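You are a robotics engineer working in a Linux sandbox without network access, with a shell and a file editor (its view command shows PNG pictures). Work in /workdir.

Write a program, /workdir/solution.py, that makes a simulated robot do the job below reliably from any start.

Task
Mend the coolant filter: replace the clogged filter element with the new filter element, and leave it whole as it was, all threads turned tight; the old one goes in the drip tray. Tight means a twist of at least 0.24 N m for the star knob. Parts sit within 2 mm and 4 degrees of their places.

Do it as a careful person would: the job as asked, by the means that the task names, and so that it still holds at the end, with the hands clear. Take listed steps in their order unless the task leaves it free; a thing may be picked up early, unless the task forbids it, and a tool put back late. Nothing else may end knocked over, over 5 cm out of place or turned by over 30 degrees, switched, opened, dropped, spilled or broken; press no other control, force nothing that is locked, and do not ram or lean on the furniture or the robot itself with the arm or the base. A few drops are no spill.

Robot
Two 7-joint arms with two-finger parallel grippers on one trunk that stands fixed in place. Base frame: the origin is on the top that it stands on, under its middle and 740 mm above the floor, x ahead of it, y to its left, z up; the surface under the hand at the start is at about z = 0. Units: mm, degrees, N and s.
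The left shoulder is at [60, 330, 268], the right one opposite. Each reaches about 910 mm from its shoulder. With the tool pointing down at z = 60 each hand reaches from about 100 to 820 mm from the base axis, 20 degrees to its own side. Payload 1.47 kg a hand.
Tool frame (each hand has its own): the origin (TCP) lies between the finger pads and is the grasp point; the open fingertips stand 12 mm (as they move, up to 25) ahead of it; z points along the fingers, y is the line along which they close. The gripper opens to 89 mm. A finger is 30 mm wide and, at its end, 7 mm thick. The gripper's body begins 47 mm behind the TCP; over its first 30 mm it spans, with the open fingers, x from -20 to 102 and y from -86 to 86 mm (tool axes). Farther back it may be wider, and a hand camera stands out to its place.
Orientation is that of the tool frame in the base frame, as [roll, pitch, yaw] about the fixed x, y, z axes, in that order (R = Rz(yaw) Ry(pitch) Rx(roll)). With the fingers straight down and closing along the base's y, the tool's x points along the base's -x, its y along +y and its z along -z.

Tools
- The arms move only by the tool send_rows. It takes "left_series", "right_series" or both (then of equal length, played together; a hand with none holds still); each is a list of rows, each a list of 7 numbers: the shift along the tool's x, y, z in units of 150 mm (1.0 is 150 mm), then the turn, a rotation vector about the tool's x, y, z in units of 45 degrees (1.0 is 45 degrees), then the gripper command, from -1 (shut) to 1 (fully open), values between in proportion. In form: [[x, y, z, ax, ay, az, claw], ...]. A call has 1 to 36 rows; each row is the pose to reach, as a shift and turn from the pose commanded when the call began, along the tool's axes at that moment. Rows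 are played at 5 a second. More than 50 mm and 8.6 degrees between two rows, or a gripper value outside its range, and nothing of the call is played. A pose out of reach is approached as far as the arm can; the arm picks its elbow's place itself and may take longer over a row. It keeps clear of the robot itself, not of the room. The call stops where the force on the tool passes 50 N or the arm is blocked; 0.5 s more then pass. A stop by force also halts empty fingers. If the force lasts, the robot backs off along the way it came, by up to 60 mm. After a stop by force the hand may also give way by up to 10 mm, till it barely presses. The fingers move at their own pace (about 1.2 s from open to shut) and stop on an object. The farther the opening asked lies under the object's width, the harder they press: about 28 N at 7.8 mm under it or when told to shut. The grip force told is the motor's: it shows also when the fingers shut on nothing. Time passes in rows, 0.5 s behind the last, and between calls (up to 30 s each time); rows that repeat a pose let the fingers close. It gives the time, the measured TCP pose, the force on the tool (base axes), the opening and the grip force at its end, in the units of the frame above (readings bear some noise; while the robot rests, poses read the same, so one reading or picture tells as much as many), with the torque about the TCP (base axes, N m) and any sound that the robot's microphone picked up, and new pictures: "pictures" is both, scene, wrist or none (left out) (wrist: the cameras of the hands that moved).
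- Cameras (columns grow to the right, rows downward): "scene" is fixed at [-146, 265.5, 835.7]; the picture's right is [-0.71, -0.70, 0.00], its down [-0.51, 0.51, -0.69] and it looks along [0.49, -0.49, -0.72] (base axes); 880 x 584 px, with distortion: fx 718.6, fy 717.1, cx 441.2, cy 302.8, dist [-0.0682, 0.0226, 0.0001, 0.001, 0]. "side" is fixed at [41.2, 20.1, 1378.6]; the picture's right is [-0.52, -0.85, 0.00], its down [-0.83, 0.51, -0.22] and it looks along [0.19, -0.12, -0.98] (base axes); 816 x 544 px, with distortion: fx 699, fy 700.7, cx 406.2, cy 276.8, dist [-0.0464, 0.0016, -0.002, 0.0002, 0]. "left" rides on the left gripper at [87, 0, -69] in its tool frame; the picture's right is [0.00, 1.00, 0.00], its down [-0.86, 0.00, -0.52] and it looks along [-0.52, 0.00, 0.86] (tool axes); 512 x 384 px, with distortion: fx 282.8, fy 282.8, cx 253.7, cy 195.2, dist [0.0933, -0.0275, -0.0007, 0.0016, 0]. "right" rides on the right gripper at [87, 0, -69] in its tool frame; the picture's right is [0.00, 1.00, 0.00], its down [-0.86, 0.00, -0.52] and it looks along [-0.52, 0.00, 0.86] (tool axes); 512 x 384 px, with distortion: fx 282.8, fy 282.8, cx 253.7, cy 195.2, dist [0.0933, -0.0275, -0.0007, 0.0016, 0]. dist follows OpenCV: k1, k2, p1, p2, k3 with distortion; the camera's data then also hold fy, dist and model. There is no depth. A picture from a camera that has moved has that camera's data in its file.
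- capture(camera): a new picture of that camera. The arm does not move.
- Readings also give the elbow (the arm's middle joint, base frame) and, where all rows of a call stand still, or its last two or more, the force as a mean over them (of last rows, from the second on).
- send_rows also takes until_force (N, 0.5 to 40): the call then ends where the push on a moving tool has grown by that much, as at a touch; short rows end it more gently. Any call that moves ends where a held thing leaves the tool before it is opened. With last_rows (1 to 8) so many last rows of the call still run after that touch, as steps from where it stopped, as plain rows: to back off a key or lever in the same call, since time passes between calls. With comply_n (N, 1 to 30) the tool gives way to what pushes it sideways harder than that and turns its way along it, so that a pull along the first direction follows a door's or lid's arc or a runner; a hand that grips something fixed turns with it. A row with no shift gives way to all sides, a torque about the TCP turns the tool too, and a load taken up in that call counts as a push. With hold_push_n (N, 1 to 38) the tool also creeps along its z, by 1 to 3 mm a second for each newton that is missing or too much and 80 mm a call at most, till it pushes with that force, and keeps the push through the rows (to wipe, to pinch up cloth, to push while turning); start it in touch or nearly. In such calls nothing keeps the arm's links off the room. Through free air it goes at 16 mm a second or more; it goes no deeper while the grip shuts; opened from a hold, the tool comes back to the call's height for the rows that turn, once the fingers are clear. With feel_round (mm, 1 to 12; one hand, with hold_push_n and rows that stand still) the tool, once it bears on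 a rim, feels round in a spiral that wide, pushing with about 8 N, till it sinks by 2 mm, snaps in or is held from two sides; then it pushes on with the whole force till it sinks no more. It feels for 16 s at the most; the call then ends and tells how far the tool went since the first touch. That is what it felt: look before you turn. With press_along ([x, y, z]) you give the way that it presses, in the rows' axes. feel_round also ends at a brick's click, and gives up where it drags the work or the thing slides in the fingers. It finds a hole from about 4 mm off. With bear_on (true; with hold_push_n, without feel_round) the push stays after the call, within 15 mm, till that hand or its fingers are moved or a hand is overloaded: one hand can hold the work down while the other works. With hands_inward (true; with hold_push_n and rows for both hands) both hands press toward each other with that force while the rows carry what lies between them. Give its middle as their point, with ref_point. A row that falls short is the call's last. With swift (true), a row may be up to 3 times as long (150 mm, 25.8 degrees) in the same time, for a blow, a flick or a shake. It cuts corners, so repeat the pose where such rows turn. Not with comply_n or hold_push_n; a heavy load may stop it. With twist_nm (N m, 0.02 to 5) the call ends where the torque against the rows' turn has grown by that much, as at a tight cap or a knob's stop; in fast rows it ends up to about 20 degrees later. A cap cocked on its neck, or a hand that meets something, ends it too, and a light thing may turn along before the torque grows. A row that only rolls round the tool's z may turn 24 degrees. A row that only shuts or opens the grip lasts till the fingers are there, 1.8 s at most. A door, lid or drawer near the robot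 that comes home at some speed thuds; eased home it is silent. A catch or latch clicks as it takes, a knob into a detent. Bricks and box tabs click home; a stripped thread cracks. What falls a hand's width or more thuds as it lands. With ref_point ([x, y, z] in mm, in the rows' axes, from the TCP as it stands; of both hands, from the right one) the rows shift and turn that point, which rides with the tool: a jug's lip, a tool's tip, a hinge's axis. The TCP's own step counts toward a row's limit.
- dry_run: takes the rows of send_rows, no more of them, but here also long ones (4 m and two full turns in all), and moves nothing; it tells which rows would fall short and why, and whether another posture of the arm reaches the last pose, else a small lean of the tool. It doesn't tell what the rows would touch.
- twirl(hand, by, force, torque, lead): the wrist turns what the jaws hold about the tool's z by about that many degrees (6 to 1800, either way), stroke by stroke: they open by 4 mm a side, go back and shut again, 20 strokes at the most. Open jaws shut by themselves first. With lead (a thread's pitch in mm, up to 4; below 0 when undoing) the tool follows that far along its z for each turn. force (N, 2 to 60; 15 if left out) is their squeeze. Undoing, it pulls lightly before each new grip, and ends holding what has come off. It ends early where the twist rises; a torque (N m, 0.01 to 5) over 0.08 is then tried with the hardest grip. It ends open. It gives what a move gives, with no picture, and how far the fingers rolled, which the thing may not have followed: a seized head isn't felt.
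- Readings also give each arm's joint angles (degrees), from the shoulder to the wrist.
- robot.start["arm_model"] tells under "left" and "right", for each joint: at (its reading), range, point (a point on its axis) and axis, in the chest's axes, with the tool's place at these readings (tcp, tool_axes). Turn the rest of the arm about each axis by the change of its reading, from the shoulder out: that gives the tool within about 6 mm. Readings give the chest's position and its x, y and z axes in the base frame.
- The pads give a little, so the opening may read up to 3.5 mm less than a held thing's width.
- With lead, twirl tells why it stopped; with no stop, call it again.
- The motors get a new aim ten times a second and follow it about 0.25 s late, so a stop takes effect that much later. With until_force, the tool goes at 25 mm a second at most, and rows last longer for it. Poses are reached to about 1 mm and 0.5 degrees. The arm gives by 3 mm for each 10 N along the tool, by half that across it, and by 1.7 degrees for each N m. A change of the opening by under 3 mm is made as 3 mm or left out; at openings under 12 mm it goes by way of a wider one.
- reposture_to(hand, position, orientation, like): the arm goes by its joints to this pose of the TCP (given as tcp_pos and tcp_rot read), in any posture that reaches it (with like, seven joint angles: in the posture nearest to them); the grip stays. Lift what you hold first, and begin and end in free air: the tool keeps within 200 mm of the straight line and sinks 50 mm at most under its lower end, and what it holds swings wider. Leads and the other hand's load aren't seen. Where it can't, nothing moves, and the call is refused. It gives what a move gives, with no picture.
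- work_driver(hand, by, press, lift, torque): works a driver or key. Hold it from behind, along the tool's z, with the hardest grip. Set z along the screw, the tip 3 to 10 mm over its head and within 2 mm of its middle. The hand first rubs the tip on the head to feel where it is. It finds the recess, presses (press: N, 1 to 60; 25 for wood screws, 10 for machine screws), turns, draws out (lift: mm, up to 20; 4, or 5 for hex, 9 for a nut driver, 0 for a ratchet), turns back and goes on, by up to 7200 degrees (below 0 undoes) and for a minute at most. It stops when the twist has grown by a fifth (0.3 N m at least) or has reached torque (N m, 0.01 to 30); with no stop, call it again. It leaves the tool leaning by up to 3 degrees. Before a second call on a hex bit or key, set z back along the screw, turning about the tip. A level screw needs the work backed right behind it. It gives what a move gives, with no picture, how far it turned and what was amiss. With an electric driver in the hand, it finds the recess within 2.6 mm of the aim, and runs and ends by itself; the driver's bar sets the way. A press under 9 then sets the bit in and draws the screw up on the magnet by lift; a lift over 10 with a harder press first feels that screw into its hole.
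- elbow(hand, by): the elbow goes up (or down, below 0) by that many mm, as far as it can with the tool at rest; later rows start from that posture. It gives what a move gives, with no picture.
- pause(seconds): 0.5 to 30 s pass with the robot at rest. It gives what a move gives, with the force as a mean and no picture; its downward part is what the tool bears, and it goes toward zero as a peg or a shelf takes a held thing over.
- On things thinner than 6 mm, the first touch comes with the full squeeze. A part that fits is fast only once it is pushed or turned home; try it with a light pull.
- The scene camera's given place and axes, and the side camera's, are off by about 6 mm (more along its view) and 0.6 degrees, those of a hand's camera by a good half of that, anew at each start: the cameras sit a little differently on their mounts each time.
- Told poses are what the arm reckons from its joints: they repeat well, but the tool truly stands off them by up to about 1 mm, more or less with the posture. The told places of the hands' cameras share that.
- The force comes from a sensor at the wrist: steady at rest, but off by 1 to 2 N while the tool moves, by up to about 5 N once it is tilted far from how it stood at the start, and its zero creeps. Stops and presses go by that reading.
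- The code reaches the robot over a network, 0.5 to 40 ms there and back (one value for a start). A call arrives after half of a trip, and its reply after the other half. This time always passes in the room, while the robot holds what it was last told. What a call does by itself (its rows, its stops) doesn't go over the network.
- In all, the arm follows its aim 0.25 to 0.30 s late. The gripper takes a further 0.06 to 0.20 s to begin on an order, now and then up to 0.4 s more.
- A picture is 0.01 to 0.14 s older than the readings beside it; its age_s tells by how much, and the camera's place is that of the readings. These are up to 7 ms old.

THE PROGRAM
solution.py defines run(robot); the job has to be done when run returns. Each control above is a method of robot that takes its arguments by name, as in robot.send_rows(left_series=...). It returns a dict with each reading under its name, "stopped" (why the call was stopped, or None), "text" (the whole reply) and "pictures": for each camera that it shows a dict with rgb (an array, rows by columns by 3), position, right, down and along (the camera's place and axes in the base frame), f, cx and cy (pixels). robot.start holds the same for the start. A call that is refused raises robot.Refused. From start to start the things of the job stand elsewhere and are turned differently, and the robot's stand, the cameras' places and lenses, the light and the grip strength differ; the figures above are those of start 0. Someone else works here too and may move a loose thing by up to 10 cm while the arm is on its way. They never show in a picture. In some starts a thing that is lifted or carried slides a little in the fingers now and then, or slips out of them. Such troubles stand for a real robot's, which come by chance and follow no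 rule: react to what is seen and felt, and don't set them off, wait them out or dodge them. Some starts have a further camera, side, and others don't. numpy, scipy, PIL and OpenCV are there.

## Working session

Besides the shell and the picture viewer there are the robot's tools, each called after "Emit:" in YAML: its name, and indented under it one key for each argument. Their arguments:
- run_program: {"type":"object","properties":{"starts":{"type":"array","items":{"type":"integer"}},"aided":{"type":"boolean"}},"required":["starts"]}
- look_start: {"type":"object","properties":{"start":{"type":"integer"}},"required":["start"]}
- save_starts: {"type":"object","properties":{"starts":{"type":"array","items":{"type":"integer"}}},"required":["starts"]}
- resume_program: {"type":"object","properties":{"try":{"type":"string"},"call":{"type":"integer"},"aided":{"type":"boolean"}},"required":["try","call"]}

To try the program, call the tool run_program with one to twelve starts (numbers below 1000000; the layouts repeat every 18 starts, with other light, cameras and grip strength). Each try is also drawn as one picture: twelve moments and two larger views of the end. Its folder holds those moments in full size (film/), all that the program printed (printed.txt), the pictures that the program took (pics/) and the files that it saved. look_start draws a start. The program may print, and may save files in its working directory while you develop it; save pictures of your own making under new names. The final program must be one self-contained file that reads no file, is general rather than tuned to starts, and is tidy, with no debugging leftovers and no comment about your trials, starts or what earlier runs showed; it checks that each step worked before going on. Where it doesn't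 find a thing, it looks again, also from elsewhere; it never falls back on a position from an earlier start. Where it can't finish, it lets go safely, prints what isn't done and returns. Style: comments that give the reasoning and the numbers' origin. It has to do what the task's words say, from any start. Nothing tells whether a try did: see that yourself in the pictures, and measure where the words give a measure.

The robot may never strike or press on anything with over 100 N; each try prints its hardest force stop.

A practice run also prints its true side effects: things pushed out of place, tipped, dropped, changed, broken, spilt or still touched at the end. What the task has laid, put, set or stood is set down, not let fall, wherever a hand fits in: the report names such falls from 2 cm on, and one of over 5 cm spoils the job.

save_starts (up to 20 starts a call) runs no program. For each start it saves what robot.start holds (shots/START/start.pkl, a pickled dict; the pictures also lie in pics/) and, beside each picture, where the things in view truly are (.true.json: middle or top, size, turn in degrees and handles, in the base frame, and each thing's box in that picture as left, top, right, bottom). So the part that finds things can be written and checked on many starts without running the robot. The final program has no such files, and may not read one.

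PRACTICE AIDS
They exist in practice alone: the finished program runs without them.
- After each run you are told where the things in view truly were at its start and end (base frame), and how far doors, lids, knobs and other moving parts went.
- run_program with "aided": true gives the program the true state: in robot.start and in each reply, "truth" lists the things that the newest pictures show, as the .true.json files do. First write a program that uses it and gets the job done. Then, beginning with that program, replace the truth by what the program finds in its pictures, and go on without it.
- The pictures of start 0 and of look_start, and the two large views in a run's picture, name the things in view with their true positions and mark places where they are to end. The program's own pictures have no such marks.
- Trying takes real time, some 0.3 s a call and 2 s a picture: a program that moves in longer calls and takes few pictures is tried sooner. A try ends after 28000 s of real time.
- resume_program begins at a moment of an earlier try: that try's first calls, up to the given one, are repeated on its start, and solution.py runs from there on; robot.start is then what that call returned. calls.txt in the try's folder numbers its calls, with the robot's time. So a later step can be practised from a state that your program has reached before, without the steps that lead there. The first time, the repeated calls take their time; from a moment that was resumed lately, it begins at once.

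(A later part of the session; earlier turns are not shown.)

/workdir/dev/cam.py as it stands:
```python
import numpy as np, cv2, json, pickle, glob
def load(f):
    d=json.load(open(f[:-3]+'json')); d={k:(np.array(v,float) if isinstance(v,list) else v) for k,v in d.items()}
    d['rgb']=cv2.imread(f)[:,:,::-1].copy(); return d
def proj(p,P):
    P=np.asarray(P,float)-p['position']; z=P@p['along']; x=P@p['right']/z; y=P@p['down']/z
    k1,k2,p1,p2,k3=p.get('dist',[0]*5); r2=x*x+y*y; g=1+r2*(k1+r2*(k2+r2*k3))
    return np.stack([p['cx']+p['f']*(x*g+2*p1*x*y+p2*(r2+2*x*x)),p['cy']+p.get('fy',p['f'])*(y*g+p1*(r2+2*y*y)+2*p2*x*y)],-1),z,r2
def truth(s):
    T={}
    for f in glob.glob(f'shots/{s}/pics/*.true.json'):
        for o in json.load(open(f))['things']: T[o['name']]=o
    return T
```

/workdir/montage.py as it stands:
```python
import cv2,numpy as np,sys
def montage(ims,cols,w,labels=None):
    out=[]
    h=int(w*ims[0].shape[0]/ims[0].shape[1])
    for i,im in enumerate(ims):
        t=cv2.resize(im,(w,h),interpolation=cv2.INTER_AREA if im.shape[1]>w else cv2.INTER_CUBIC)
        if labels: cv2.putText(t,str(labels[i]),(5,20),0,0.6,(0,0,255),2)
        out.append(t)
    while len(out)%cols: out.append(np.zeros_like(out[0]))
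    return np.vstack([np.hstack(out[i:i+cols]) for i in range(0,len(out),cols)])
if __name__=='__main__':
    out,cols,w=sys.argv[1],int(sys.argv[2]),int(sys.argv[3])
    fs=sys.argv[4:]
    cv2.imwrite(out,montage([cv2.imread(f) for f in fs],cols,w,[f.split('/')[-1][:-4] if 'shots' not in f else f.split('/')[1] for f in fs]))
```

```bash
cd /workdir; cat src/40_arm.py
```

```text
# ---------------------------------------------------------------------- moving

def downward(yaw, lean=0.0):
    """The tool pointing down with its camera toward yaw; lean tips the wrist that way too."""
    return spin(yaw) @ turn([0, lean, 0]) @ turn([180, 0, 0])


def fingertip(opening):
    """How far the fingertips stand ahead of the TCP: they swing on arcs, from 25 mm shut to 12 mm open."""
    return 25.2 - 13.2 * ((opening - 16) / 73) ** 2


class Arm:
    """One arm: its kinematics, its newest readings and the commands that move it."""

    def __init__(self, robot, hand, readings):
        self.robot, self.hand, self.readings = robot, hand, readings
        model = robot.start["arm_model"][hand]
        chest = Place(np.array(readings["chest position"]), np.array(readings["chest axes"]).T)
        self.zero, self.limits = np.array(model["at"]), np.array(model["range"])
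        self.points, self.axes = chest.outward(np.array(model["point"])), np.array(model["axis"]) @ chest.rot.T
        self.axes /= np.linalg.norm(self.axes, axis=1, keepdims=True)
        self.first = chest * Place(np.array(model["tcp"]), np.array(model["tool_axes"]).T)
        self.base = self.points[0, :2]
        self.asked = self.opening
        self.load = None    # the held part, and its place in the tool's frame

    def reading(self, name):
        return np.array(self.readings[f"{self.hand}_{name}"], float)

    @property
    def tool(self):
        return Place(self.reading("tcp_pos"), Rotation.from_euler("xyz", self.reading("tcp_rot"), True).as_matrix())

    @property
    def joints(self):
        return self.reading("joint angles")

    @property
    def opening(self):
        return float(self.reading("opening"))

    def forward(self, q):
        """For rows of joint angles: the TCPs, the tools' axes, and a point and the axis of each joint."""
        rot, pos, points, axes = np.tile(np.eye(3), (len(q), 1, 1)), 0, [], []
        for i, (point, axis) in enumerate(zip(self.points, self.axes)):
            points.append(rot @ point + pos)
            axes.append(rot @ axis)
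            rot = rot @ Rotation.from_rotvec(np.outer(q[:, i] - self.zero[i], axis), True).as_matrix()
            pos = points[-1] - rot @ point
        return rot @ self.first.pos + pos, rot @ self.first.rot, np.stack(points, 1), np.stack(axes, 1)

    def solve(self, tools, seeds):
        """Joint angles for tool places, by damped least squares, and which of them are reached.

        The third joint stays as in the seeds: it picks the elbow's side.
        """
        want, want_rot = np.array([t.pos for t in tools]), np.array([t.rot for t in tools])
        q, free = np.array(seeds, float), [0, 1, 3, 4, 5, 6]
        for _ in range(20):
            pos, rot, points, axes = self.forward(q)
            miss = np.c_[want - pos, 200 * Rotation.from_matrix(want_rot @ rot.transpose(0, 2, 1)).as_rotvec()]
            slope = np.concatenate([np.cross(axes, pos[:, None] - points), 200 * axes], 2)[:, free]
            step = np.linalg.solve(slope @ slope.transpose(0, 2, 1) + 20 * np.eye(6), slope @ miss[..., None])
            q[:, free] += np.clip(np.degrees(step[..., 0]), -15, 15)
        inside = (q > self.limits[:, 0] + 2) & (q < self.limits[:, 1] - 2)
        return q, inside.all(1) & (np.abs(miss).max(1) < 1)

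    def seed(self, tool, swivel):
        """A posture near that for a tool place: elbow up, and swivel degrees to the side."""
        azimuth, sign = bearing(tool.xy - self.base), np.sign(self.axes[0, 2])
        return [sign * azimuth - swivel, 0, swivel, 120, 0, 60, wrap(sign * (azimuth - tool.yaw))]

    def body(self, q, opening, load):
        """Balls that cover arm, hand and load in rows of postures: their centres and radii."""
        pos, rot, points, axes = self.forward(q)
        shoulder, elbow, wrist, flange = (points[:, i] for i in (0, 3, 4, 6))
        links = [(shoulder + side * 65 * axes[:, 1], 60) for side in (-1, 1)]
        links += [(elbow + side * 45 * axes[:, 3], 55) for side in (-1, 1)]
        links += [((shoulder + points[:, 2]) / 2, 65), (points[:, 2], 60), (wrist, 60), (flange, 55)]
        links += [(elbow + (wrist - elbow) * k / 4, 65) for k in (1, 2, 3)]
        half, tip = opening / 2, fingertip(opening)
        hand = [((x, side * (half + 3), tip - 8), 8) for x in (-8, 8) for side in (-1, 1)]
        hand += [((0, side * (half + out), tip - back), 16) for out, back in ((3, 28), (12, 50), (26, 72))
                 for side in (-1, 1)]
        hand += [((0, side * 35, -85), 38) for side in (-1, 1)]
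        hand += [((0, 0, -135), 55), ((50, 0, -95), 20), ((87, 0, -69), 22)]
        if load:
            part, place = load
            low = min(part.radius, part.height / 2)
            hand += [(place.outward(np.array([0, 0, z])), part.radius) for z in (low, part.height - low)]
        centres = [c for c, _ in links] + [rot @ np.array(c, float) + pos for c, _ in hand]
        return np.stack(centres, 1), np.array([r for _, r in links + hand], float)

    def call(self, control, **arguments):
        """Use a control of the robot, keep the readings, and give the reason for a stop, if any."""
        reply = getattr(self.robot, control)(**arguments)
        self.readings.update(reply)
        return reply["stopped"]

    def send(self, steps, **options):
        """Play rows of shift (mm) and turn (degrees) in the tool's axes."""
        claw = float(np.clip(self.asked / 44.5 - 1, -1, 1))
        rows = [[*(np.array(step, float) / ([150] * 3 + [45] * 3)).tolist(), claw] for step in steps]
        return self.call("send_rows", **{self.hand + "_series": rows}, **options)

    def move(self, goal, pace=30.0, **options):
        """Take the tool straight to a place, by pace mm and 6 degrees a row at most."""
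        while True:
            way = self.tool.inverse() * goal
            whole = np.r_[way.pos, Rotation.from_matrix(way.rot).as_rotvec(degrees=True)]
            count = int(max(np.linalg.norm(whole[:3]) / pace, np.linalg.norm(whole[3:]) / 6)) + 1
            stopped = self.send([whole * k / count for k in range(1, min(count, 36) + 1)], **options)
            if stopped or count <= 36:
                return stopped

    def set_fingers(self, opening):
        self.asked = opening
        self.send([np.zeros(6)])

    def assume(self, q):
        """Go to a posture by the joints."""
        pos, rot, _, _ = self.forward(q[None])
        return self.call("reposture_to", hand=self.hand, position=pos[0].tolist(), like=q.tolist(),
                         orientation=Rotation.from_matrix(rot[0]).as_euler("xyz", True).tolist())


class Room:
    """What is known to stand about, and ways that keep clear of it."""

    def __init__(self, arms):
        self.arms = arms
        self.leaflet = None
        self.posts = {}     # name: (xy, radius, height) of an upright cylinder round the thing
        # No wall can stand where the arms start, where their shoulders swing, or in the aisle behind them.
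        self.known = [ring(140, 0)[::3, :2] + arm.base - [back, 0] for arm in arms for back in (0, 200)]
        for arm in arms:
            centres, radii = arm.body(arm.joints[None], arm.opening, None)
            self.known += [ring(r - 20, 0)[::6, :2] + c[:2] for c, r in zip(centres[0], radii)]

    def vouch(self, points):
        """Something stands at these points, so no wall does."""
        self.known.append(points[:, :2])

    def wall_gap(self, points):
        """How far points lie inside the outline of all that is known: walls may stand anywhere beyond."""
        sides = ConvexHull(np.concatenate(self.known)).equations
        return -(points[..., :2] @ sides[:, :2].T + sides[:, 2]).max(-1)

    def gap(self, points, arm, ignore=()):
        """Distance of points from the things, the trunk and the other arm."""
        other = next(a for a in self.arms if a is not arm)
        posts = [post for name, post in self.posts.items() if name not in ignore]
        posts += [(other.base, 52, 270), (other.base, 66, 20), (arm.base, 66, 20), (arm.base, 52, 200)]
        gaps = []
        for xy, radius, height in posts:
            out, over = np.linalg.norm(points[..., :2] - xy, axis=-1) - radius, points[..., 2] - height
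            gaps.append(np.where((out > 0) & (over > 0), np.hypot(out, over), np.maximum(out, over)))
        # The trunk: a foot with a bracket, and a pole that leans back.
        balls = [((0, 0, 30), 55), ((45, 0, 95), 38)] + [((-16 * k, 0, 100 + 60 * k), 42) for k in range(11)]
        centres, radii = other.body(other.joints[None], other.opening, None)
        gaps += [np.linalg.norm(points - c, axis=-1) - r for c, r in balls + list(zip(centres[0], radii))]
        if self.leaflet:
            gaps.append(leaflet_gap(self.leaflet, points))
        return np.min(gaps, axis=0)

    def judge(self, arm, q, opening, load, ignore=()):
        """For rows of postures: the least gap, and a score in mm that grows with gaps up to 35 mm.

        Passing the known outline costs less than nearing a thing, for mostly no wall is there.
        """
        centres, radii = arm.body(q, opening, load)
        gaps = np.c_[self.gap(centres[:, 2:], arm, ignore) - radii[2:]]
        beyond = np.minimum(self.wall_gap(centres) - radii, 10).min(1)
        return gaps.min(1), np.minimum(gaps.min(1), 35) + 0.2 * np.minimum(gaps, 35).mean(1) + 0.7 * beyond

    def choose(self, arm, tools, rise, opening, load, ignore=(), bonus=0.0):
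        """The best of several tool places, each to be entered from rise mm above: it and the posture up there."""
        swivels = np.repeat([0, -25, 25, -50, 50, -75, 75], len(tools))
        options = list(tools) * 7
        q = [arm.seed(tool, swivel) for tool, swivel in zip(options, swivels)]
        # A small swivel and a last joint near its middle leave room for whatever comes next.
        score = np.tile(np.zeros(len(tools)) + bonus, 7) - 0.08 * np.abs(swivels) - 0.05 * np.abs(np.array(q)[:, 6])
        scores = []
        for share in (0, 0.25, 0.6, 1):
            q, reached = arm.solve([tool.raised(share * rise) for tool in options], q)
            gap, here = self.judge(arm, q, opening, load, ignore)
            scores.append(np.where(reached & (gap > 0), here, -np.inf))
        score += np.min(scores, axis=0)
        best = int(score.argmax())
        if score[best] == -np.inf:
            raise Trouble("the hand has no room there")
        return options[best], q[best]

    def routes(self, arm, goal):
        """Ways to a posture that touch nothing known, best first: direct, or by a posture set in, out, up or aside."""
        middle = (arm.joints + goal) / 2
        pos, rot, _, _ = arm.forward(middle[None])
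        outward = at(unit(bearing(pos[0, :2] - arm.base)), 0)
        detours = [(out, up, swivel) for out in (0, -90, -180, 90) for up in (0, 40, 100, 180) for swivel in (0, -35, 35)]
        vias, reached = arm.solve([Place(pos[0] + out * outward, rot[0]).raised(up) for out, up, _ in detours],
                                  [middle + np.array([-swivel, 0, swivel, 0, 0, 0, 0]) for _, _, swivel in detours])
        ways = np.array([np.r_[np.linspace(arm.joints, via, 13)[1:], np.linspace(via, goal, 13)[1:]]
                         for via in vias[reached]]).reshape(-1, 24, 7)
        gap, score = self.judge(arm, ways.reshape(-1, 7), arm.opening, arm.load)
        gap, score = gap.reshape(-1, 24).min(1), score.reshape(-1, 24)
        score = score.min(1) + score.mean(1) - 0.1 * np.linalg.norm(vias[reached] - middle, axis=1)
        return [ways[i] for i in np.argsort(-score) if gap[i] > 0]

    def travel(self, arm, goal):
        """Bring the arm to a posture; gives the reason if it was stopped on the way."""
        for attempt in range(6):
            routes = self.routes(arm, goal)
            if len(routes) <= attempt:
                break
            try:
                return arm.assume(routes[attempt][11]) or arm.assume(goal)
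            except arm.robot.Refused:
                pass
        raise Trouble(f"the {arm.hand} arm finds no free way")
```

```bash
cd /workdir; cat src/50_job.py
```

```text
# --------------------------------------------------------------------- the job

class Slip(Trouble):
    """The held part has left the fingers."""


class Job:
    def __init__(self, robot):
        self.robot = robot
        readings = dict(robot.start)
        self.arm, self.idle = Arm(robot, "right", readings), Arm(robot, "left", readings)
        self.room = Room([self.arm, self.idle])
        self.mount = np.zeros(6)
        self.filter = self.tray = None
        self.stack = [OLD, PLATE, HOUSING, COLLAR, KNOB]    # what is on the rod, from below
        self.places = {}                                    # where the parts were last seen or left

    # ---- looking

    def masked(self, picture, arm, mount):
        """A hand camera's view, without the fingers."""
        view, half, tip = View(picture, mount), arm.opening / 2, fingertip(arm.opening)
        for side in (-1, 1):
            finger = [[x, side * (half + out), tip - back] for x in (-16, 16)
                      for out, back in ((-0.5, -1), (9, -1), (-0.5, 60), (40, 60))]
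            view.hide(arm.tool.outward(np.array(finger)))
        return view

    def look(self):
        self.arm.send([np.zeros(6)], pictures="wrist")
        return self.masked(self.arm.readings["pictures"]["right"], self.arm, self.mount)

    def on_bench(self, view, point):
        """Could a loose thing be at this point, or is it a drawing on the leaflet or a piece of the filter?"""
        sight = np.linspace(view.camera.pos, point, 60)
        if self.room.leaflet and leaflet_gap(self.room.leaflet, sight).min() < 0:
            return False
        return not (self.filter and (np.abs(self.filter.inward(point)[:2]) < BASE_PLATE[-1, :2]).all())

    def note(self, part, place):
        self.places[part] = place
        self.room.posts[part] = (place.xy, part.radius, place.pos[2] + part.height)

    def note_tray(self, place):
        self.tray = place
        self.room.posts["tray"] = (place.xy, 85, 30)
        self.room.vouch(place.outward(TRAY))

    def measure(self, view, part, guess, spread):
        """An upright part's place from its outline, sought within about spread mm of a guess; None if it isn't there."""
        def place(x):
            return standing(x[:2], guess.pos[2], x[2])

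        start = np.r_[guess.xy, guess.yaw]
        if part is KNOB and spread > 5:
            start[2] = max(range(0, 60, 5), key=lambda yaw: view.match(place([*guess.xy, yaw]).outward(part.shape), "dark"))
        x, share = fit(lambda x: [(view, part.shape, place(x), part.colour)], start,
                       np.array([spread, spread, 15 if part is KNOB else 0.01]), (10, 5, 2))
        return place(x) if share > 0.4 else None

    def spot(self, view, part):
        """Where a view shows a loose part standing on the bench, if it does."""
        for match, xy in sightings([view], part.shape, part.colour, 0, self.on_bench)[:3]:
            place = match > 0.45 and self.measure(view, part, standing(xy), 10)
            if place and view.match(place.outward(part.shape), part.colour)[0] > 0.55:
                return place
        return None

    def lookouts(self):
        """Take the hand camera round the bench, high over everything, and yield its views."""
        between = (self.arm.base + self.idle.base) / 2
        for xy in (between + [280, -120], between + [280, 80], between + [330, -300]):
            for yaw in (180, 90, 270, 0):
                try:
                    self.fly([Place(at(xy, 370), downward(yaw + d)) for d in (-20, 0, 20)], 0)
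                except Slip:
                    raise
                except Trouble:
                    continue
                yield self.look()

    def survey(self):
        """Find the leaflet, the filter, the new element and the tray to within some 25 mm."""
        arms = {"left": self.idle, "right": self.arm}
        views = [self.masked(picture, arms[name], self.mount) if name in arms else View(picture)
                 for name, picture in self.robot.start["pictures"].items()]
        lookouts = self.lookouts()
        while True:
            self.room.leaflet = self.room.leaflet or find_leaflet(views)
            if self.room.leaflet:
                self.room.vouch(self.room.leaflet.outward(box(97, 210, 0, 0)))
            housings = sightings(views, HOUSING.shape, "blue", HOUSING.seat, self.on_bench)
            if not self.filter and housings and housings[0][0] > 0.35:
                self.filter = standing(housings[0][1])
                self.room.posts["filter"] = (self.filter.xy, 32, 143)
            elements = sightings(views, NEW.shape, "green", 0, self.on_bench)
            if elements and elements[0][0] > 0.5:
                self.note(NEW, standing(elements[0][1]))
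            match, tray = find_tray(views, self.on_bench)
            if match > 0.55:
                self.note_tray(tray)
            if len(views) == len(self.robot.start["pictures"]):
                self.clear_idle_arm()
            found = {"leaflet": self.room.leaflet, "filter": self.filter, "tray": self.tray, NEW.name: self.places.get(NEW)}
            if all(found.values()):
                return
            views.append(next(lookouts, None))
            if views[-1] is None:
                raise Trouble("not found: " + ", ".join(name for name in found if not found[name]))

    def clear_idle_arm(self):
        """Put the left arm where the right one won't meet it over the filter."""
        idle, goal = self.idle, self.filter.xy if self.filter else (self.arm.base + self.idle.base) / 2 + [170, 50]
        tools = [Place(at(idle.base + reach * unit(azimuth), z), downward(azimuth + yaw))
                 for azimuth in range(-90, 136, 15) for reach in (260, 340, 420) for z in (400, 540) for yaw in (0, 120)]
        q, reached = idle.solve(tools, [idle.seed(tool, 0) for tool in tools])
        centres, radii = idle.body(q, idle.opening, None)
        needed = np.array([at(goal + (self.arm.base - goal) * back, z) for back in (0, 0.2) for z in range(200, 601, 100)])
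        clear = (np.linalg.norm(centres[:, :, None] - needed, axis=-1).min(2) - radii).min(1)
        gap, score = self.room.judge(idle, q, idle.opening, None)
        # The right wrist needs 120 mm round its axis; only beyond that do the walls decide.
        score += 15 * np.minimum(clear, 120) + np.minimum(clear, 200)
        self.room.travel(idle, q[np.where(reached & (gap > 0), score, -np.inf).argmax()])

    def calibrate(self):
        """Find the filter's axis and the hand camera's true place on its mount.

        Seen from several sides the filter stays put while the mount's error
        turns with the hand, so one fit tells the two apart.
        """
        arm, views = self.arm, []
        for height, sides in ((330, (-100, 0, 100)), (215, (130, 45, -45, -130))):
            for side in sides:
                azimuth = bearing(self.filter.xy - arm.base)
                backs = np.repeat([0, 40, 80], 3)
                tools = [Place(at(self.filter.xy - back * unit(azimuth), height), downward(azimuth + side + d))
                         for back, d in zip(backs, (-20, 0, 20) * 3)]
                try:
                    self.fly(tools, 0, bonus=-0.2 * backs)
                except Trouble:
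                    continue
                views.append(self.look())
                near = [xy for match, xy in sightings(views[-1:], HOUSING.shape, "blue", HOUSING.seat, lambda *_: True)
                        if match > 0.25 and np.linalg.norm(xy - self.filter.xy) < 60]
                if len(views) == 1 and near:
                    self.filter = standing(near[0])
                    self.room.posts["filter"] = (self.filter.xy, 32, 143)
        if len(views) < 3:
            raise Trouble("the filter could not be viewed from enough sides")

        def scene(x, pieces):
            for view in views:
                view.remount(x[3:])
            return [(view, shape, standing(x[:2], z, x[2]), colour) for view in views for shape, z, colour in pieces]

        # The mount is off by about 3 mm and 0.35 degrees.
        spread = np.array([20, 20, 10, 3, 3, 3, 0.35, 0.35, 0.35])
        pieces = [(HOUSING.shape, HOUSING.seat, "blue")]
        x, _ = fit(lambda x: scene(x, pieces), np.r_[self.filter.xy, np.zeros(7)], spread, (24, 12, 6))
        x[2] = max(range(0, 180, 5), key=lambda yaw: sum(
            view.match(standing(x[:2], 0, yaw).outward(BASE_PLATE), "slate")[0] for view in views))
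        pieces.append((BASE_PLATE, 0, "slate"))
        x, share = fit(lambda x: scene(x, pieces), np.r_[x[:3], np.zeros(6)], spread, first=x)
        if share < 0.4:
            raise Trouble("the filter's outline is not clear")
        self.filter, self.mount = standing(x[:2], 0, x[2]), x[3:]
        self.room.posts["filter"] = (self.filter.xy, 32, 143)
        self.room.vouch(self.filter.outward(BASE_PLATE))
        for part in self.stack:
            self.places[part] = standing(self.filter.xy, part.seat)
        self.places[KNOB] = self.measure(views[-1], KNOB, self.places[KNOB], 6) or self.places[KNOB]
        for view in views:
            self.refresh(view)

    def refresh(self, view):
        """Bring the places of the loose parts up to date: someone may have moved them."""
        for part in [p for p in self.places if p in self.room.posts and p is not OLD]:
            place = self.spot(view, part)
            if place and np.linalg.norm(place.xy - self.places[part].xy) < 140:
                self.note(part, place)

    # ---- carrying

    def check(self, stopped=None):
        """Raise Slip if the fingers no longer hold their part."""
        if self.arm.load and abs(self.arm.opening - self.arm.load[0].width) > 5:
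            raise Slip(self.arm.load[0].name + " slipped out")
        return stopped

    def fly(self, tools, rise, opening=None, ignore=(), bonus=0.0):
        """Travel to rise mm over the best of these tool places, and give that place."""
        arm = self.arm
        tool, q = self.room.choose(arm, tools, rise, opening or arm.opening, arm.load, ignore, bonus)
        if self.check(self.room.travel(arm, q)):
            raise Trouble("the arm was stopped on its way")
        return tool

    def fingers_for(self, part):
        """Some 10 mm of room on either side of the part."""
        return max(part.width + 20, 2 * part.radius + 6)

    def hover(self, part, place):
        """Open the hand and bring it high over a part; gives the tool's place for the grip, in the part's frame."""
        self.arm.set_fingers(self.fingers_for(part))
        yaws = place.yaw + np.arange(0, 360, 60 if part is KNOB else 20)
        for leans in ((0,), (10, -10, 20, -20)):
            tools = [Place(place.pos, np.eye(3)) * self.grasp(part, yaw, lean) for lean in leans for yaw in yaws]
            try:
                tool = self.fly(tools, self.rise(part, place), ignore=self.near(part, place),
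                                bonus=-np.abs(np.repeat(leans, len(yaws))))
                return place.inverse() * tool
            except Trouble:
                if leans[0]:
                    raise

    def grasp(self, part, yaw, lean):
        """The tool's place for gripping a part that stands at the origin; it leans about the pads' middle."""
        rot = downward(yaw, lean)
        return Place([0, 0, part.grip - 12] - 12 * rot[:, 2], rot)

    def rise(self, part, place):
        """From a place to where a carried part passes 25 mm over the rod."""
        return ROD_TOP + 25 + (20 if KNOB in self.stack else 0) - place.pos[2]

    def near(self, part, place):
        """What the hand is meant to come close to at a place."""
        return (part, "filter") if np.linalg.norm(place.xy - self.filter.xy) < 10 else (part, "tray")

    def reach_for(self, part):
        """Bring the open fingers round a part; False if it wasn't where it was last seen."""
        arm, place, loose = self.arm, self.places[part], part not in self.stack
        grasp = self.hover(part, place)
        top = arm.tool
        if loose:
            view = self.look()
            self.refresh(view)
            if not self.spot(view, part):
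                self.search(part)
                return False
            if np.linalg.norm(self.places[part].xy - place.xy) > 15 or (
                    part is KNOB and abs(wrap(self.places[part].yaw - place.yaw, 60)) > 10):
                return False
            place = Place(self.places[part].pos, place.rot)
        # The last look is taken with the fingertips 8 mm over the part.
        over = part.height - part.grip + fingertip(arm.opening) + 8
        arm.move((place * grasp).raised(over))
        seen = self.measure(self.look(), part, place, 3)
        if seen and np.linalg.norm(seen.xy - place.xy) < 6:
            yaw = place.yaw + (wrap(seen.yaw - place.yaw, 60) if part is KNOB else 0)
            place = standing(seen.xy, place.pos[2], yaw)
            arm.move((place * grasp).raised(over - 4))
            if not arm.move(place * grasp, pace=4, until_force=6):
                self.places[part] = place
                return True
        arm.move(top)
        return False

    def pick(self, part):
        """Grip a part where it is, on the rod or on the bench, and lift it clear."""
        arm = self.arm
        for _ in range(6):
            if not self.reach_for(part):
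                continue
            arm.set_fingers(0)
            if abs(arm.opening - part.width) < 3.5:
                return self.lift(part)
            arm.set_fingers(self.fingers_for(part))
            arm.move(arm.tool.raised(self.rise(part, self.places[part])))
        raise Trouble(f"the {part.name} could not be gripped")

    def lift(self, part):
        arm, place = self.arm, self.places[part]
        place = self.measure(self.look(), part, place, 2) or place
        held = arm.tool.inverse() * place
        held.pos[1] = 0
        arm.load = (part, held)
        self.room.posts.pop(part, None)
        if part in self.stack:
            self.stack.remove(part)
        if self.check(arm.move(arm.tool.raised(self.rise(part, place)), pace=5, until_force=15)):
            raise Trouble(f"the {part.name} sticks")

    def regard_load(self, view):
        """See whether the part has slid in the fingers: along them, across them, or about the pads."""
        part, held = self.arm.load
        pads = Place(np.array([0, 0, 12.0]), np.eye(3))

        def place(x):
            return pads * Place(np.array([x[0], 0, x[1]]), turn([0, x[2], 0])) * pads.inverse() * held

        x, share = fit(lambda x: [(view, part.shape, self.arm.tool * place(x), part.colour)], np.zeros(3), np.array([3, 3, 5]))
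        return x, share

    def bring_over(self, place):
        """Carry the load high over a place; gives the tool's place for standing it there."""
        part, held = self.arm.load
        tools = [standing(place.xy, place.pos[2], yaw) * held.inverse() for yaw in range(0, 360, 20)]
        return self.fly(tools, self.rise(part, place), ignore=self.near(part, place))

    def foot(self):
        return (self.arm.tool * self.arm.load[1]).pos

    def lower(self, tool):
        """Go down until the load bears; gives how far it is still over where the tool's place would put it."""
        for force in (3, 6):
            self.check(self.arm.move(tool.raised(-6), pace=1.5, until_force=force))
            over = self.arm.tool.pos[2] - tool.pos[2]
            if over < 1.5:
                break
        return over

    def let_go(self):
        arm, (part, held) = self.arm, self.arm.load
        place = arm.tool * held
        arm.load = None
        arm.set_fingers(self.fingers_for(part))
        arm.move(arm.tool.raised(self.rise(part, place)))
        return place

    def free_spots(self, part):
        """Patches of bench with room for a part and for the hand round it, best first."""
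        xy = np.reshape(np.mgrid[100:700:10, -600:600:10], (2, -1)).T
        points = np.c_[xy, np.full(len(xy), 15)]
        reach = np.linalg.norm(xy - self.arm.base, axis=1)
        plate = (np.abs(self.filter.inward(points)[:, :2]) - BASE_PLATE[-1, :2]).max(1)
        room = np.min([self.room.gap(points, self.arm), self.room.gap(points + [0, 0, 100], self.arm) - 30,
                       plate + 15, self.room.wall_gap(points) + 10], axis=0) - part.radius
        score = np.minimum(room, 60) + 0.2 * np.minimum(room, 100) - 0.04 * np.linalg.norm(xy - self.filter.xy, axis=1)
        score -= 0.2 * np.maximum(340 - reach, 0)
        fits = (room > 25) & (reach > 260) & (reach < 620)
        return xy[fits][np.argsort(-score[fits])]

    def park(self):
        """Stand the load on a free patch of the bench."""
        arm, part, spoilt = self.arm, self.arm.load[0], []
        for _ in range(5):
            xy = next((xy for xy in self.free_spots(part) if all(np.linalg.norm(xy - s) > 50 for s in spoilt)), None)
            if xy is None:
                break
            spoilt.append(xy)
            tool = self.bring_over(standing(xy))
            top, view = arm.tool, self.look()
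            self.regard_load(view)
            self.refresh(view)
            if self.room.gap(at(xy, 15), arm) < part.radius + 20:
                continue
            if not self.check(arm.move(tool.raised(15), pace=20)) and self.lower(tool) < 3:
                place = self.let_go()
                return self.note(part, standing(place.xy, 0, place.yaw))
            arm.move(top)
        raise Trouble(f"no room for the {part.name}")

    def discard(self):
        """Stand the load in the middle of the drip tray."""
        arm, part = self.arm, self.arm.load[0]
        for _ in range(5):
            tool = self.bring_over(standing(self.tray.xy, TRAY_FLOOR))
            view = self.look()
            self.regard_load(view)
            view.hide((arm.tool * arm.load[1]).outward(part.shape * 1.1))
            match, tray = find_tray([view], self.on_bench)
            if match < 0.5:
                raise Trouble("tray lost")
            moved = np.linalg.norm(tray.xy - self.tray.xy)
            self.note_tray(tray)
            if moved > 12:
                continue
            if not self.check(arm.move(tool.raised(35), pace=20)) and self.lower(tool) < 3:
                return self.note(part, self.let_go())
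            arm.move(tool.raised(150))
        raise Trouble("the tray's floor was not reached")

    def thread(self):
        """Put the load over the rod and down to its seat."""
        arm, (part, _) = self.arm, self.arm.load
        tool = self.bring_over(standing(self.filter.xy, part.seat))
        self.regard_load(self.look())
        self.check(arm.move(tool.raised(ROD_TOP + 5 - part.seat), pace=10))
        for _ in range(4):
            if self.lower(tool) < 1.5:
                self.let_go()
                self.stack.append(part)
                self.places[part] = standing(self.filter.xy, part.seat)
                return
            self.check(arm.send([np.zeros(6)] * 2, hold_push_n=6, feel_round=4, press_along=(-arm.tool.rot[2]).tolist()))
            tool = Place(at(arm.tool.xy, tool.pos[2]), tool.rot)
        raise Trouble(f"the {part.name} does not go down")

    # ---- the knob

    def unscrew(self):
        arm = self.arm
        if not any(self.reach_for(KNOB) for _ in range(3)):
            raise Trouble("the knob could not be reached")
        for _ in range(6):
            stopped = arm.call("twirl", hand="right", by=-720, force=20, lead=-PITCH)
            if abs(arm.opening - KNOB.width) < 3.5:
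                arm.set_fingers(0)
                self.places[KNOB] = standing(arm.tool.xy, arm.tool.pos[2] - KNOB.grip, arm.tool.yaw)
                return self.lift(KNOB)
        raise Trouble("the knob does not come off")

    def screw_on(self):
        arm = self.arm
        tool = self.bring_over(standing(self.filter.xy, ROD_TOP))
        self.regard_load(self.look())
        self.check(arm.move(tool.raised(5), pace=10))
        self.lower(tool)
        arm.load = None
        self.stack.append(KNOB)
        for _ in range(6):
            if arm.call("twirl", hand="right", by=720, force=20, lead=PITCH, torque=0.3):
                break
        self.tighten()
        arm.set_fingers(self.fingers_for(KNOB))
        arm.move(arm.tool.raised(80))

    def tighten(self):
        arm = self.arm
        arm.set_fingers(0)
        for _ in range(12):
            twists = []
            for step in (3, 0, 0, 0):
                arm.send([[0, 0, 0, 0, 0, step]])
                twists.append(arm.reading("torque")[2])
            if np.mean(twists) > 0.42:
                return

    def search(self, part):
        for view in self.lookouts():
            place = self.spot(view, part)
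            if place:
                return self.note(part, place)
        raise Trouble(f"the {part.name} is lost")

    def work(self):
        self.survey()
        self.calibrate()
        self.unscrew()
        self.park()
        for part in (COLLAR, HOUSING, PLATE):
            self.pick(part)
            self.park()
        self.pick(OLD)
        self.discard()
        for part in (NEW, PLATE, HOUSING, COLLAR):
            self.pick(part)
            self.thread()
        self.pick(KNOB)
        self.screw_on()


def run(robot):
    job = Job(robot)
    try:
        job.work()
    except Trouble as trouble:
        print("Not done:", trouble)
```

```bash
cd /workdir; cat dev/debug.py dev/common.py dev/ov.py; ls runs; cat show.py
```

```text
# ======== development logging only
import functools, traceback, time as _time
np.set_printoptions(precision=1, suppress=True, linewidth=200)
_G = {'depth': 0, 'job': None}
def _fmt(v):
    if isinstance(v, Part): return v.name.split()[-1].upper() if v not in (OLD, NEW) else ('OLD' if v is OLD else 'NEW')
    if isinstance(v, Place):
        return 'P(%.1f %.1f %.1f y%.0f t%.1f)' % (*v.pos, v.yaw, np.degrees(np.arccos(min(1, abs(v.rot[2, 2])))))
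    if isinstance(v, (View, Arm)): return ''
    if isinstance(v, (float, np.floating)): return '%.2f' % v
    if isinstance(v, (tuple, list)): return '(' + ' '.join(_fmt(x) for x in v[:4]) + ')' if len(v) < 7 else '..'
    return str(v)[:90]
def _truth(only=None):
    r = _G['job'].arm.readings
    return ' '.join('%s%s/%s/%s' % (t['name'].replace('filter ', '')[:9], [int(c) for c in t['centre']], int(t['yaw']), t.get('tilt')) for t in r.get('truth', []) if 'centre' in t and 'leaf' not in t['name'] and (only is None or only(t)))
def _trace(cls, name, before=False, extra=None):
    if not hasattr(cls, name): return
    f = getattr(cls, name)
    @functools.wraps(f)
    def g(self, *a, **k):
        if isinstance(self, Job): _G['job'] = self
        pad = ' ' * _G['depth']
        if before: print(pad + '>', name, *[_fmt(x) for x in a], 'call', _G.get('n', 0))
        _G['depth'] += 1
        try: r = f(self, *a, **k)
        except Exception as e:
            print(pad + '!', name, type(e).__name__, str(e)[:150]); raise
        finally: _G['depth'] -= 1
        if not before or extra: print(pad + name, *[_fmt(x) for x in a], '=', _fmt(r), extra(self, r, a) if extra else '')
        return r
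    setattr(cls, name, g)
_call = Arm.call
def _logged(self, control, **k):
    _G['n'] = _G.get('n', 0) + 1
    try: r = _call(self, control, **k)
    except self.robot.Refused as e:
        print('   REFUSED', control, str(e)[:200]); raise
    x = [l for l in self.readings['text'].split('\n') if not l.startswith(('left_', 'right_', 'chest', 'time_s', 'right joints', 'left joints', 'stopped', 'truth')) and 'picture' not in l]
    if r or x or control == 'twirl' or (self.load and abs(self.opening - self.load[0].width) > 3):
        print(' ' * _G['depth'] + '#%d' % _G['n'], control, 't%.0f' % self.readings['time_s'], _fmt(self.tool), 'op', self.opening, 'F', self.reading('wrist_force'), (r or '')[:110].replace('(right hand): the force on the tool changed by as much as was asked; the commanded pose now lies on', 'TOUCH')[:100], str(x)[:200] if x else '')
    return r
Arm.call = _logged
for n in ('pick', 'park', 'discard', 'thread', 'unscrew', 'screw_on', 'search', 'tighten', 'recover', 'regrip'): _trace(Job, n, True)
_trace(Job, 'survey', True, lambda j, r, a: _fmt(j.filter) + _fmt(j.tray) + _fmt(j.places.get(NEW)) + _fmt(j.room.leaflet))
_trace(Job, 'calibrate', True, lambda j, r, a: _fmt(j.filter) + str(j.mount.round(2).tolist()) + _fmt(j.places[KNOB]))
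_trace(Job, 'regard_load', False, lambda j, r, a: _fmt(j.arm.tool * j.arm.load[1]) + ' ' + _truth(lambda t: t['name'].split()[0][:3] == j.arm.load[0].name[:3] or t['name'] == j.arm.load[0].name) if j.arm.load else '')
_trace(Job, 'lift', False, lambda j, r, a: _fmt(j.arm.load[1]) + ' op %.1f' % j.arm.opening if j.arm.load else '')
_trace(Job, 'reach_for', False, lambda j, r, a: _fmt(j.places[a[0]]) + ' q' + str(j.arm.joints.round().astype(int)))
for n in ('lower', 'let_go', 'bring_over'): _trace(Job, n)
_run = run
def run(robot):
    t = _time.process_time()
    try: _run(robot)
    except Exception: traceback.print_exc(); print(traceback.format_exc()[-1500:])
    print('cpu', round(_time.process_time() - t))
import sys,time,pickle,glob; sys.path.insert(0,'dev'); sys.path.insert(0,'.')
exec(''.join(open(f).read() for f in sorted(glob.glob('/workdir/src/*.py'))))
from cam import load
from montage import montage
from ov import overlay
np.set_printoptions(precision=2,suppress=True,linewidth=190)
CAM=Place(np.array([87,0,-69.]),np.array([[0,1,0],[-.8572,0,-.515],[-.515,0,.8572]]).T)
def toolof(p): return Place(p['position'],np.array([p['right'],p['down'],p['along']]).T)*CAM.inverse()
class FA:
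    def __init__(s,p,op): s.tool=toolof(p); s.opening=op
def vw(run,n,op,m):
    p=load(f'runs/{run}/pics/{n:03d}_right.png'); return Job.masked(None,p,FA(p,op),m)
import cv2,numpy as np
def overlay(g,v,items,size=380,reach=3):
    ps=np.concatenate([v.project(pl.outward(sh)) for sh,pl,c in items]); c0=(ps.min(0)+ps.max(0))/2; half=max((ps.max(0)-ps.min(0)).max()/2*1.25,20)
    k=size/2/half; M=np.float32([[k,0,size/2-k*c0[0]],[0,k,size/2-k*c0[1]]])
    im=cv2.warpAffine(v.picture['rgb'][:,:,::-1].copy(),M,(size,size),flags=cv2.INTER_CUBIC)
    hid=cv2.warpAffine(v.hidden*255,M,(size,size),flags=cv2.INTER_NEAREST)
    cs,_=cv2.findContours(hid,cv2.RETR_LIST,cv2.CHAIN_APPROX_NONE); cv2.drawContours(im,cs,-1,(255,128,0),1)
    for sh,pl,c in items:
        pts,nr,px,_=g['edges'](v,sh,pl,c,reach)
        for a in v.project(pl.outward(g['outline'](v,sh,pl)[0])): cv2.circle(im,tuple(np.int32((M@[*a,1])*8)),10,(255,0,255),-1,cv2.LINE_AA,3)
        for a in px: cv2.circle(im,tuple(np.int32((M@[*a,1])*8)),8,(0,255,0),-1,cv2.LINE_AA,3)
    return im
002_start0
003_start0
004_start0
005_start0
006_start14
006_start17
006_start4
007_start0
008_start0
009_start0
010_start0
011_start0
012_start0
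import glob,cv2,json,sys
from montage import montage
d=sys.argv[1]; a=int(sys.argv[2]); b=int(sys.argv[3]); cols=int(sys.argv[4]) if len(sys.argv)>4 else 4; w=int(sys.argv[5]) if len(sys.argv)>5 else 512
fs=sorted(glob.glob(f'runs/{d}/pics/*_right.png'))
keep=[];last=None
for f in fs:
    p=json.load(open(f[:-3]+'json'))['position']
    n=int(f.split('/')[-1].split('_')[0])
    if (last is None or max(abs(x-y) for x,y in zip(p,last))>0.35) and a<=n<=b: keep.append(f)
    last=p
print(len(keep))
cv2.imwrite('v/a.png',montage([cv2.imread(f) for f in keep],cols,w,[f.split('/')[-1].split('_')[0] for f in keep]))
```

```bash
cd /workdir; cut -c1-220 runs/012_start0/printed.txt | head -120; ls runs/012_start0; cat shots/0/pics/000_scene.true.json | head -c 2500
```

```text
> survey call 0
survey = None P(170.8 -9.1 0.0 y0 t0.0)P(485.5 -358.7 0.0 y-6 t0.0)P(217.5 -166.5 0.0 y0 t0.0)P(495.0 -25.0 0.0 y8 t0.0)
> calibrate call 2
calibrate = None P(181.1 -9.9 0.0 y0 t0.0)[3.23, -0.0, 0.64, 0.1, 0.46, 0.12]P(181.0 -9.9 121.0 y60 t0.0)
> unscrew call 23
 reach_for KNOB = True P(180.9 -9.9 121.0 y60 t0.0) q[ 13 -32  54 148  31  56 -16]
 #31 twirl t119 P(179.2 -10.0 155.1 y59 t0.1) op 51.1 F [ 0.1 -0.2  0. ]  ['fingers rolled: -720.0', 'strokes: 7']
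 #32 twirl t185 P(179.4 -9.8 157.6 y59 t0.7) op 51.1 F [ 0.2 -0.2 -0.2]  ['fingers rolled: -720.0', 'strokes: 6']
 #33 twirl t237 P(178.8 -11.0 164.7 y-131 t0.4) op 34.4 F [-0.1 -0.3 -0.8] it has come off its thread and is still held ['fingers rolled: -710.0', 'strokes: 5']
 lift KNOB = None P(-2.0 0.0 31.0 y0 t0.4) op 34.4
> park call 36
   REFUSED reposture_to it found no way there; nothing moved
   REFUSED reposture_to it found no way there; nothing moved
 bring_over P(210.0 170.0 0.0 y0 t0.0) = P(210.2 172.1 31.0 y80 t0.4) 
 regard_load  = ([ 0.5  1.4 -1.3] 0.45) P(209.9 169.9 152.5 y80 t0.2) star knob[211, 171, 163]/110/1
  #43 send_rows t251 P(210.5 172.3 31.6 y80 t0.5) op 34.4 F [0.2 0.1 0.3] stopped in row 13 (right hand): the force on the tool changed by as much as was asked; the commanded 
 lower P(210.2 172.1 31.0 y80 t0.4) = 0.61 
 let_go = P(210.4 170.3 0.6 y80 t0.2) 
> pick COLLAR call 45
 reach_for COLLAR = True P(180.4 -10.9 112.0 y0 t0.0) q[ 14 -29  55 149  30  53 -14]
 lift COLLAR = None P(-0.9 0.0 28.0 y60 t0.5) op 21.7
> park call 55
 bring_over P(100.0 150.0 0.0 y0 t0.0) = P(100.9 149.3 28.0 y-40 t0.5) 
 regard_load  = ([ 0.2 -0.8  3.1] 0.59) P(99.7 150.0 153.0 y-100 t0.0) sealing c[101, 149, 158]/171/0
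  #60 send_rows t277 P(101.0 149.8 27.8 y-40 t0.5) op 21.7 F [-0.2 -0.1  0.4] stopped in row 13 (right hand): the force on the tool changed by as much as was asked; the commanded 
 lower P(100.9 149.3 28.0 y-40 t0.5) = -0.20 
 let_go = P(100.1 150.5 -0.2 y-100 t0.0) 
> pick HOUSING call 62
 reach_for HOUSING = True P(180.6 -10.1 30.0 y0 t0.0) q[  5 -29  65 151  36  48 -18]
 lift HOUSING = None P(-0.7 0.0 78.5 y60 t0.2) op 57.7
> park call 72
 bring_over P(320.0 -90.0 0.0 y0 t0.0) = P(320.7 -89.7 78.5 y40 t0.2) 
 regard_load  = ([-4.1  0.1  4.7] 0.51) P(320.1 -89.7 152.9 y-20 t0.2) housing[321, -91, 194]/-110/0
  #77 send_rows t308 P(320.8 -89.7 78.5 y41 t0.2) op 57.7 F [ 0.3  0.1 -0.2] stopped in row 12 (right hand): the force on the tool changed by as much as was asked; the commanded 
 lower P(320.7 -89.7 78.5 y40 t0.2) = 0.00 
 let_go = P(320.3 -90.5 0.0 y-20 t0.4) 
> pick PLATE call 79
 reach_for PLATE = True P(180.1 -11.1 92.0 y0 t0.0) q[ 14 -27  57 151  30  49 -14]
 lift PLATE = None P(-0.4 0.0 31.1 y60 t0.5) op 17.7
> park call 89
 bring_over P(300.0 70.0 0.0 y0 t0.0) = P(300.2 70.0 31.1 y60 t0.5) 
 regard_load  = ([-1.1  1.8 -0.2] 0.67) P(299.8 69.8 152.8 y0 t0.3) pressure [301, 70, 160]/-88/0
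  #94 send_rows t334 P(300.1 69.7 30.8 y60 t0.3) op 17.7 F [ 0.   0.3 -0.4] stopped in row 12 (right hand): the force on the tool changed by as much as was asked; the commanded 
 lower P(300.2 70.0 31.1 y60 t0.5) = -0.29 
 let_go = P(300.0 69.5 -0.3 y0 t0.3) 
> pick OLD call 96
 reach_for OLD = True P(180.5 -10.9 36.0 y0 t0.0) q[  7 -24  65 152  33  44 -16]
 lift OLD = None P(-1.0 0.0 60.1 y60 t0.5) op 41.9
> discard call 106
 bring_over P(485.5 -358.7 4.0 y0 t0.0) = P(485.5 -357.7 64.1 y120 t0.5) 
 regard_load  = ([-1.4 -0.2  0.6] 0.28) P(485.6 -358.9 152.8 y60 t0.2) clogged e[485, -359, 181]/-30/0
  #111 send_rows t366 P(485.7 -357.8 64.0 y120 t0.5) op 41.9 F [ 0.3  0.3 -0.3] stopped in row 26 (right hand): the force on the tool changed by as much as was asked; the commanded 
 lower P(485.5 -357.7 64.1 y120 t0.5) = -0.09 
 let_go = P(485.7 -358.9 3.9 y60 t0.1) 
> pick NEW call 113
 reach_for NEW = True P(221.0 -163.0 0.0 y-0 t0.0) q[ 20 -34  36 174  32  38 -15]
 lift NEW = None P(-0.2 0.0 60.6 y40 t0.1) op 41.5
> thread call 124
 bring_over P(181.1 -9.9 36.0 y0 t0.0) = P(181.2 -9.8 96.6 y60 t0.1) 
 regard_load  = ([-5.8  4.7 -3.7] 0.63) P(181.1 -10.1 152.7 y20 t0.0) new eleme[182, -10, 181]/172/0
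  #129 send_rows t400 P(180.2 -10.1 143.3 y60 t0.1) op 41.5 F [-0.4  0.  -0.4] stopped in row 36 (right hand): the force on the tool changed by as much as was asked; the commanded 
  #130 send_rows t405 P(179.7 -10.1 115.0 y60 t0.4) op 41.5 F [-3.7  0.1 -1. ] stopped in row 22 (right hand): the force on the tool changed by as much as was asked; the commanded 
 lower P(181.2 -9.8 96.6 y60 t0.1) = 18.40 
 #131 send_rows t409 P(178.6 -10.7 96.7 y60 t1.2) op 41.5 F [0.  0.8 0.4] stopped in row 2 (right hand): it sank and bears again, or is held from two sides; the commanded pos ['the right tool went since the first touch: 
  #132 send_rows t410 P(178.5 -10.7 96.7 y60 t1.2) op 41.5 F [0.2 0.4 0.1] stopped in row 2 (right hand): the force on the tool changed by as much as was asked; the commanded  
 lower P(178.6 -10.7 96.6 y60 t0.1) = 0.10 
 let_go = P(179.5 -10.3 36.1 y20 t1.1) 
> pick PLATE call 134
 reach_for PLATE = True P(301.6 69.3 0.0 y0 t0.0) q[ 56  19   2 129  -1  32   0]
 lift PLATE = None P(-0.4 0.0 31.2 y60 t0.1) op 17.7
> thread call 145
 ! bring_over Trouble the right arm finds no free way
! thread Trouble the right arm finds no free way
Not done: the right arm finds no free way
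cpu 8
calls.txt
film
film.png
pics
printed.txt
solution.py
{"time_s": 0.0, "things": [{"name": "new filter element", "centre": [221.0, -162.0, 28.0], "size": [42.0, 42.0, 56.0], "yaw": 152.0, "tilt": 0, "foot_top_z": [0.0, 56.0], "box": [458, 392, 490, 440]}, {"name": "filter housing", "centre": [180.0, -10.0, 71.0], "size": [58.0, 58.0, 82.0], "yaw": -90.0, "tilt": 0, "foot_top_z": [30.0, 112.0], "box": [385, 458, 437, 529]}, {"name": "sealing collar", "centre": [180.0, -10.0, 116.0], "size": [22.0, 22.0, 9.0], "yaw": -90.0, "tilt": 0, "foot_top_z": [112.0, 121.0], "box": [403, 476, 419, 481]}, {"name": "star knob", "centre": [180.0, -10.0, 132.0], "size": [35.0, 40.0, 22.0], "yaw": -90.0, "tilt": 0, "foot_top_z": [121.0, 143.0], "box": [392, 445, 427, 479]}, {"name": "tray", "top": [481.0, -351.0, 4.0], "size": [134.0, 104.0], "yaw": -94.0}, {"name": "leaflet", "centre": [499.0, -16.0, 133.0], "size": [420.0, 193.0, 265.0], "yaw": -80.0, "tilt": 0, "foot_top_z": [0.0, 265.0], "box": [56, 146, 406, 516]}, {"name": "drip tray", "centre": [481.0, -351.0, 15.0], "size": [140.0, 110.0, 30.0], "yaw": -94.0, "tilt": 0, "foot_top_z": [0.0, 30.0], "box": [386, 224, 488, 304]}]}
```

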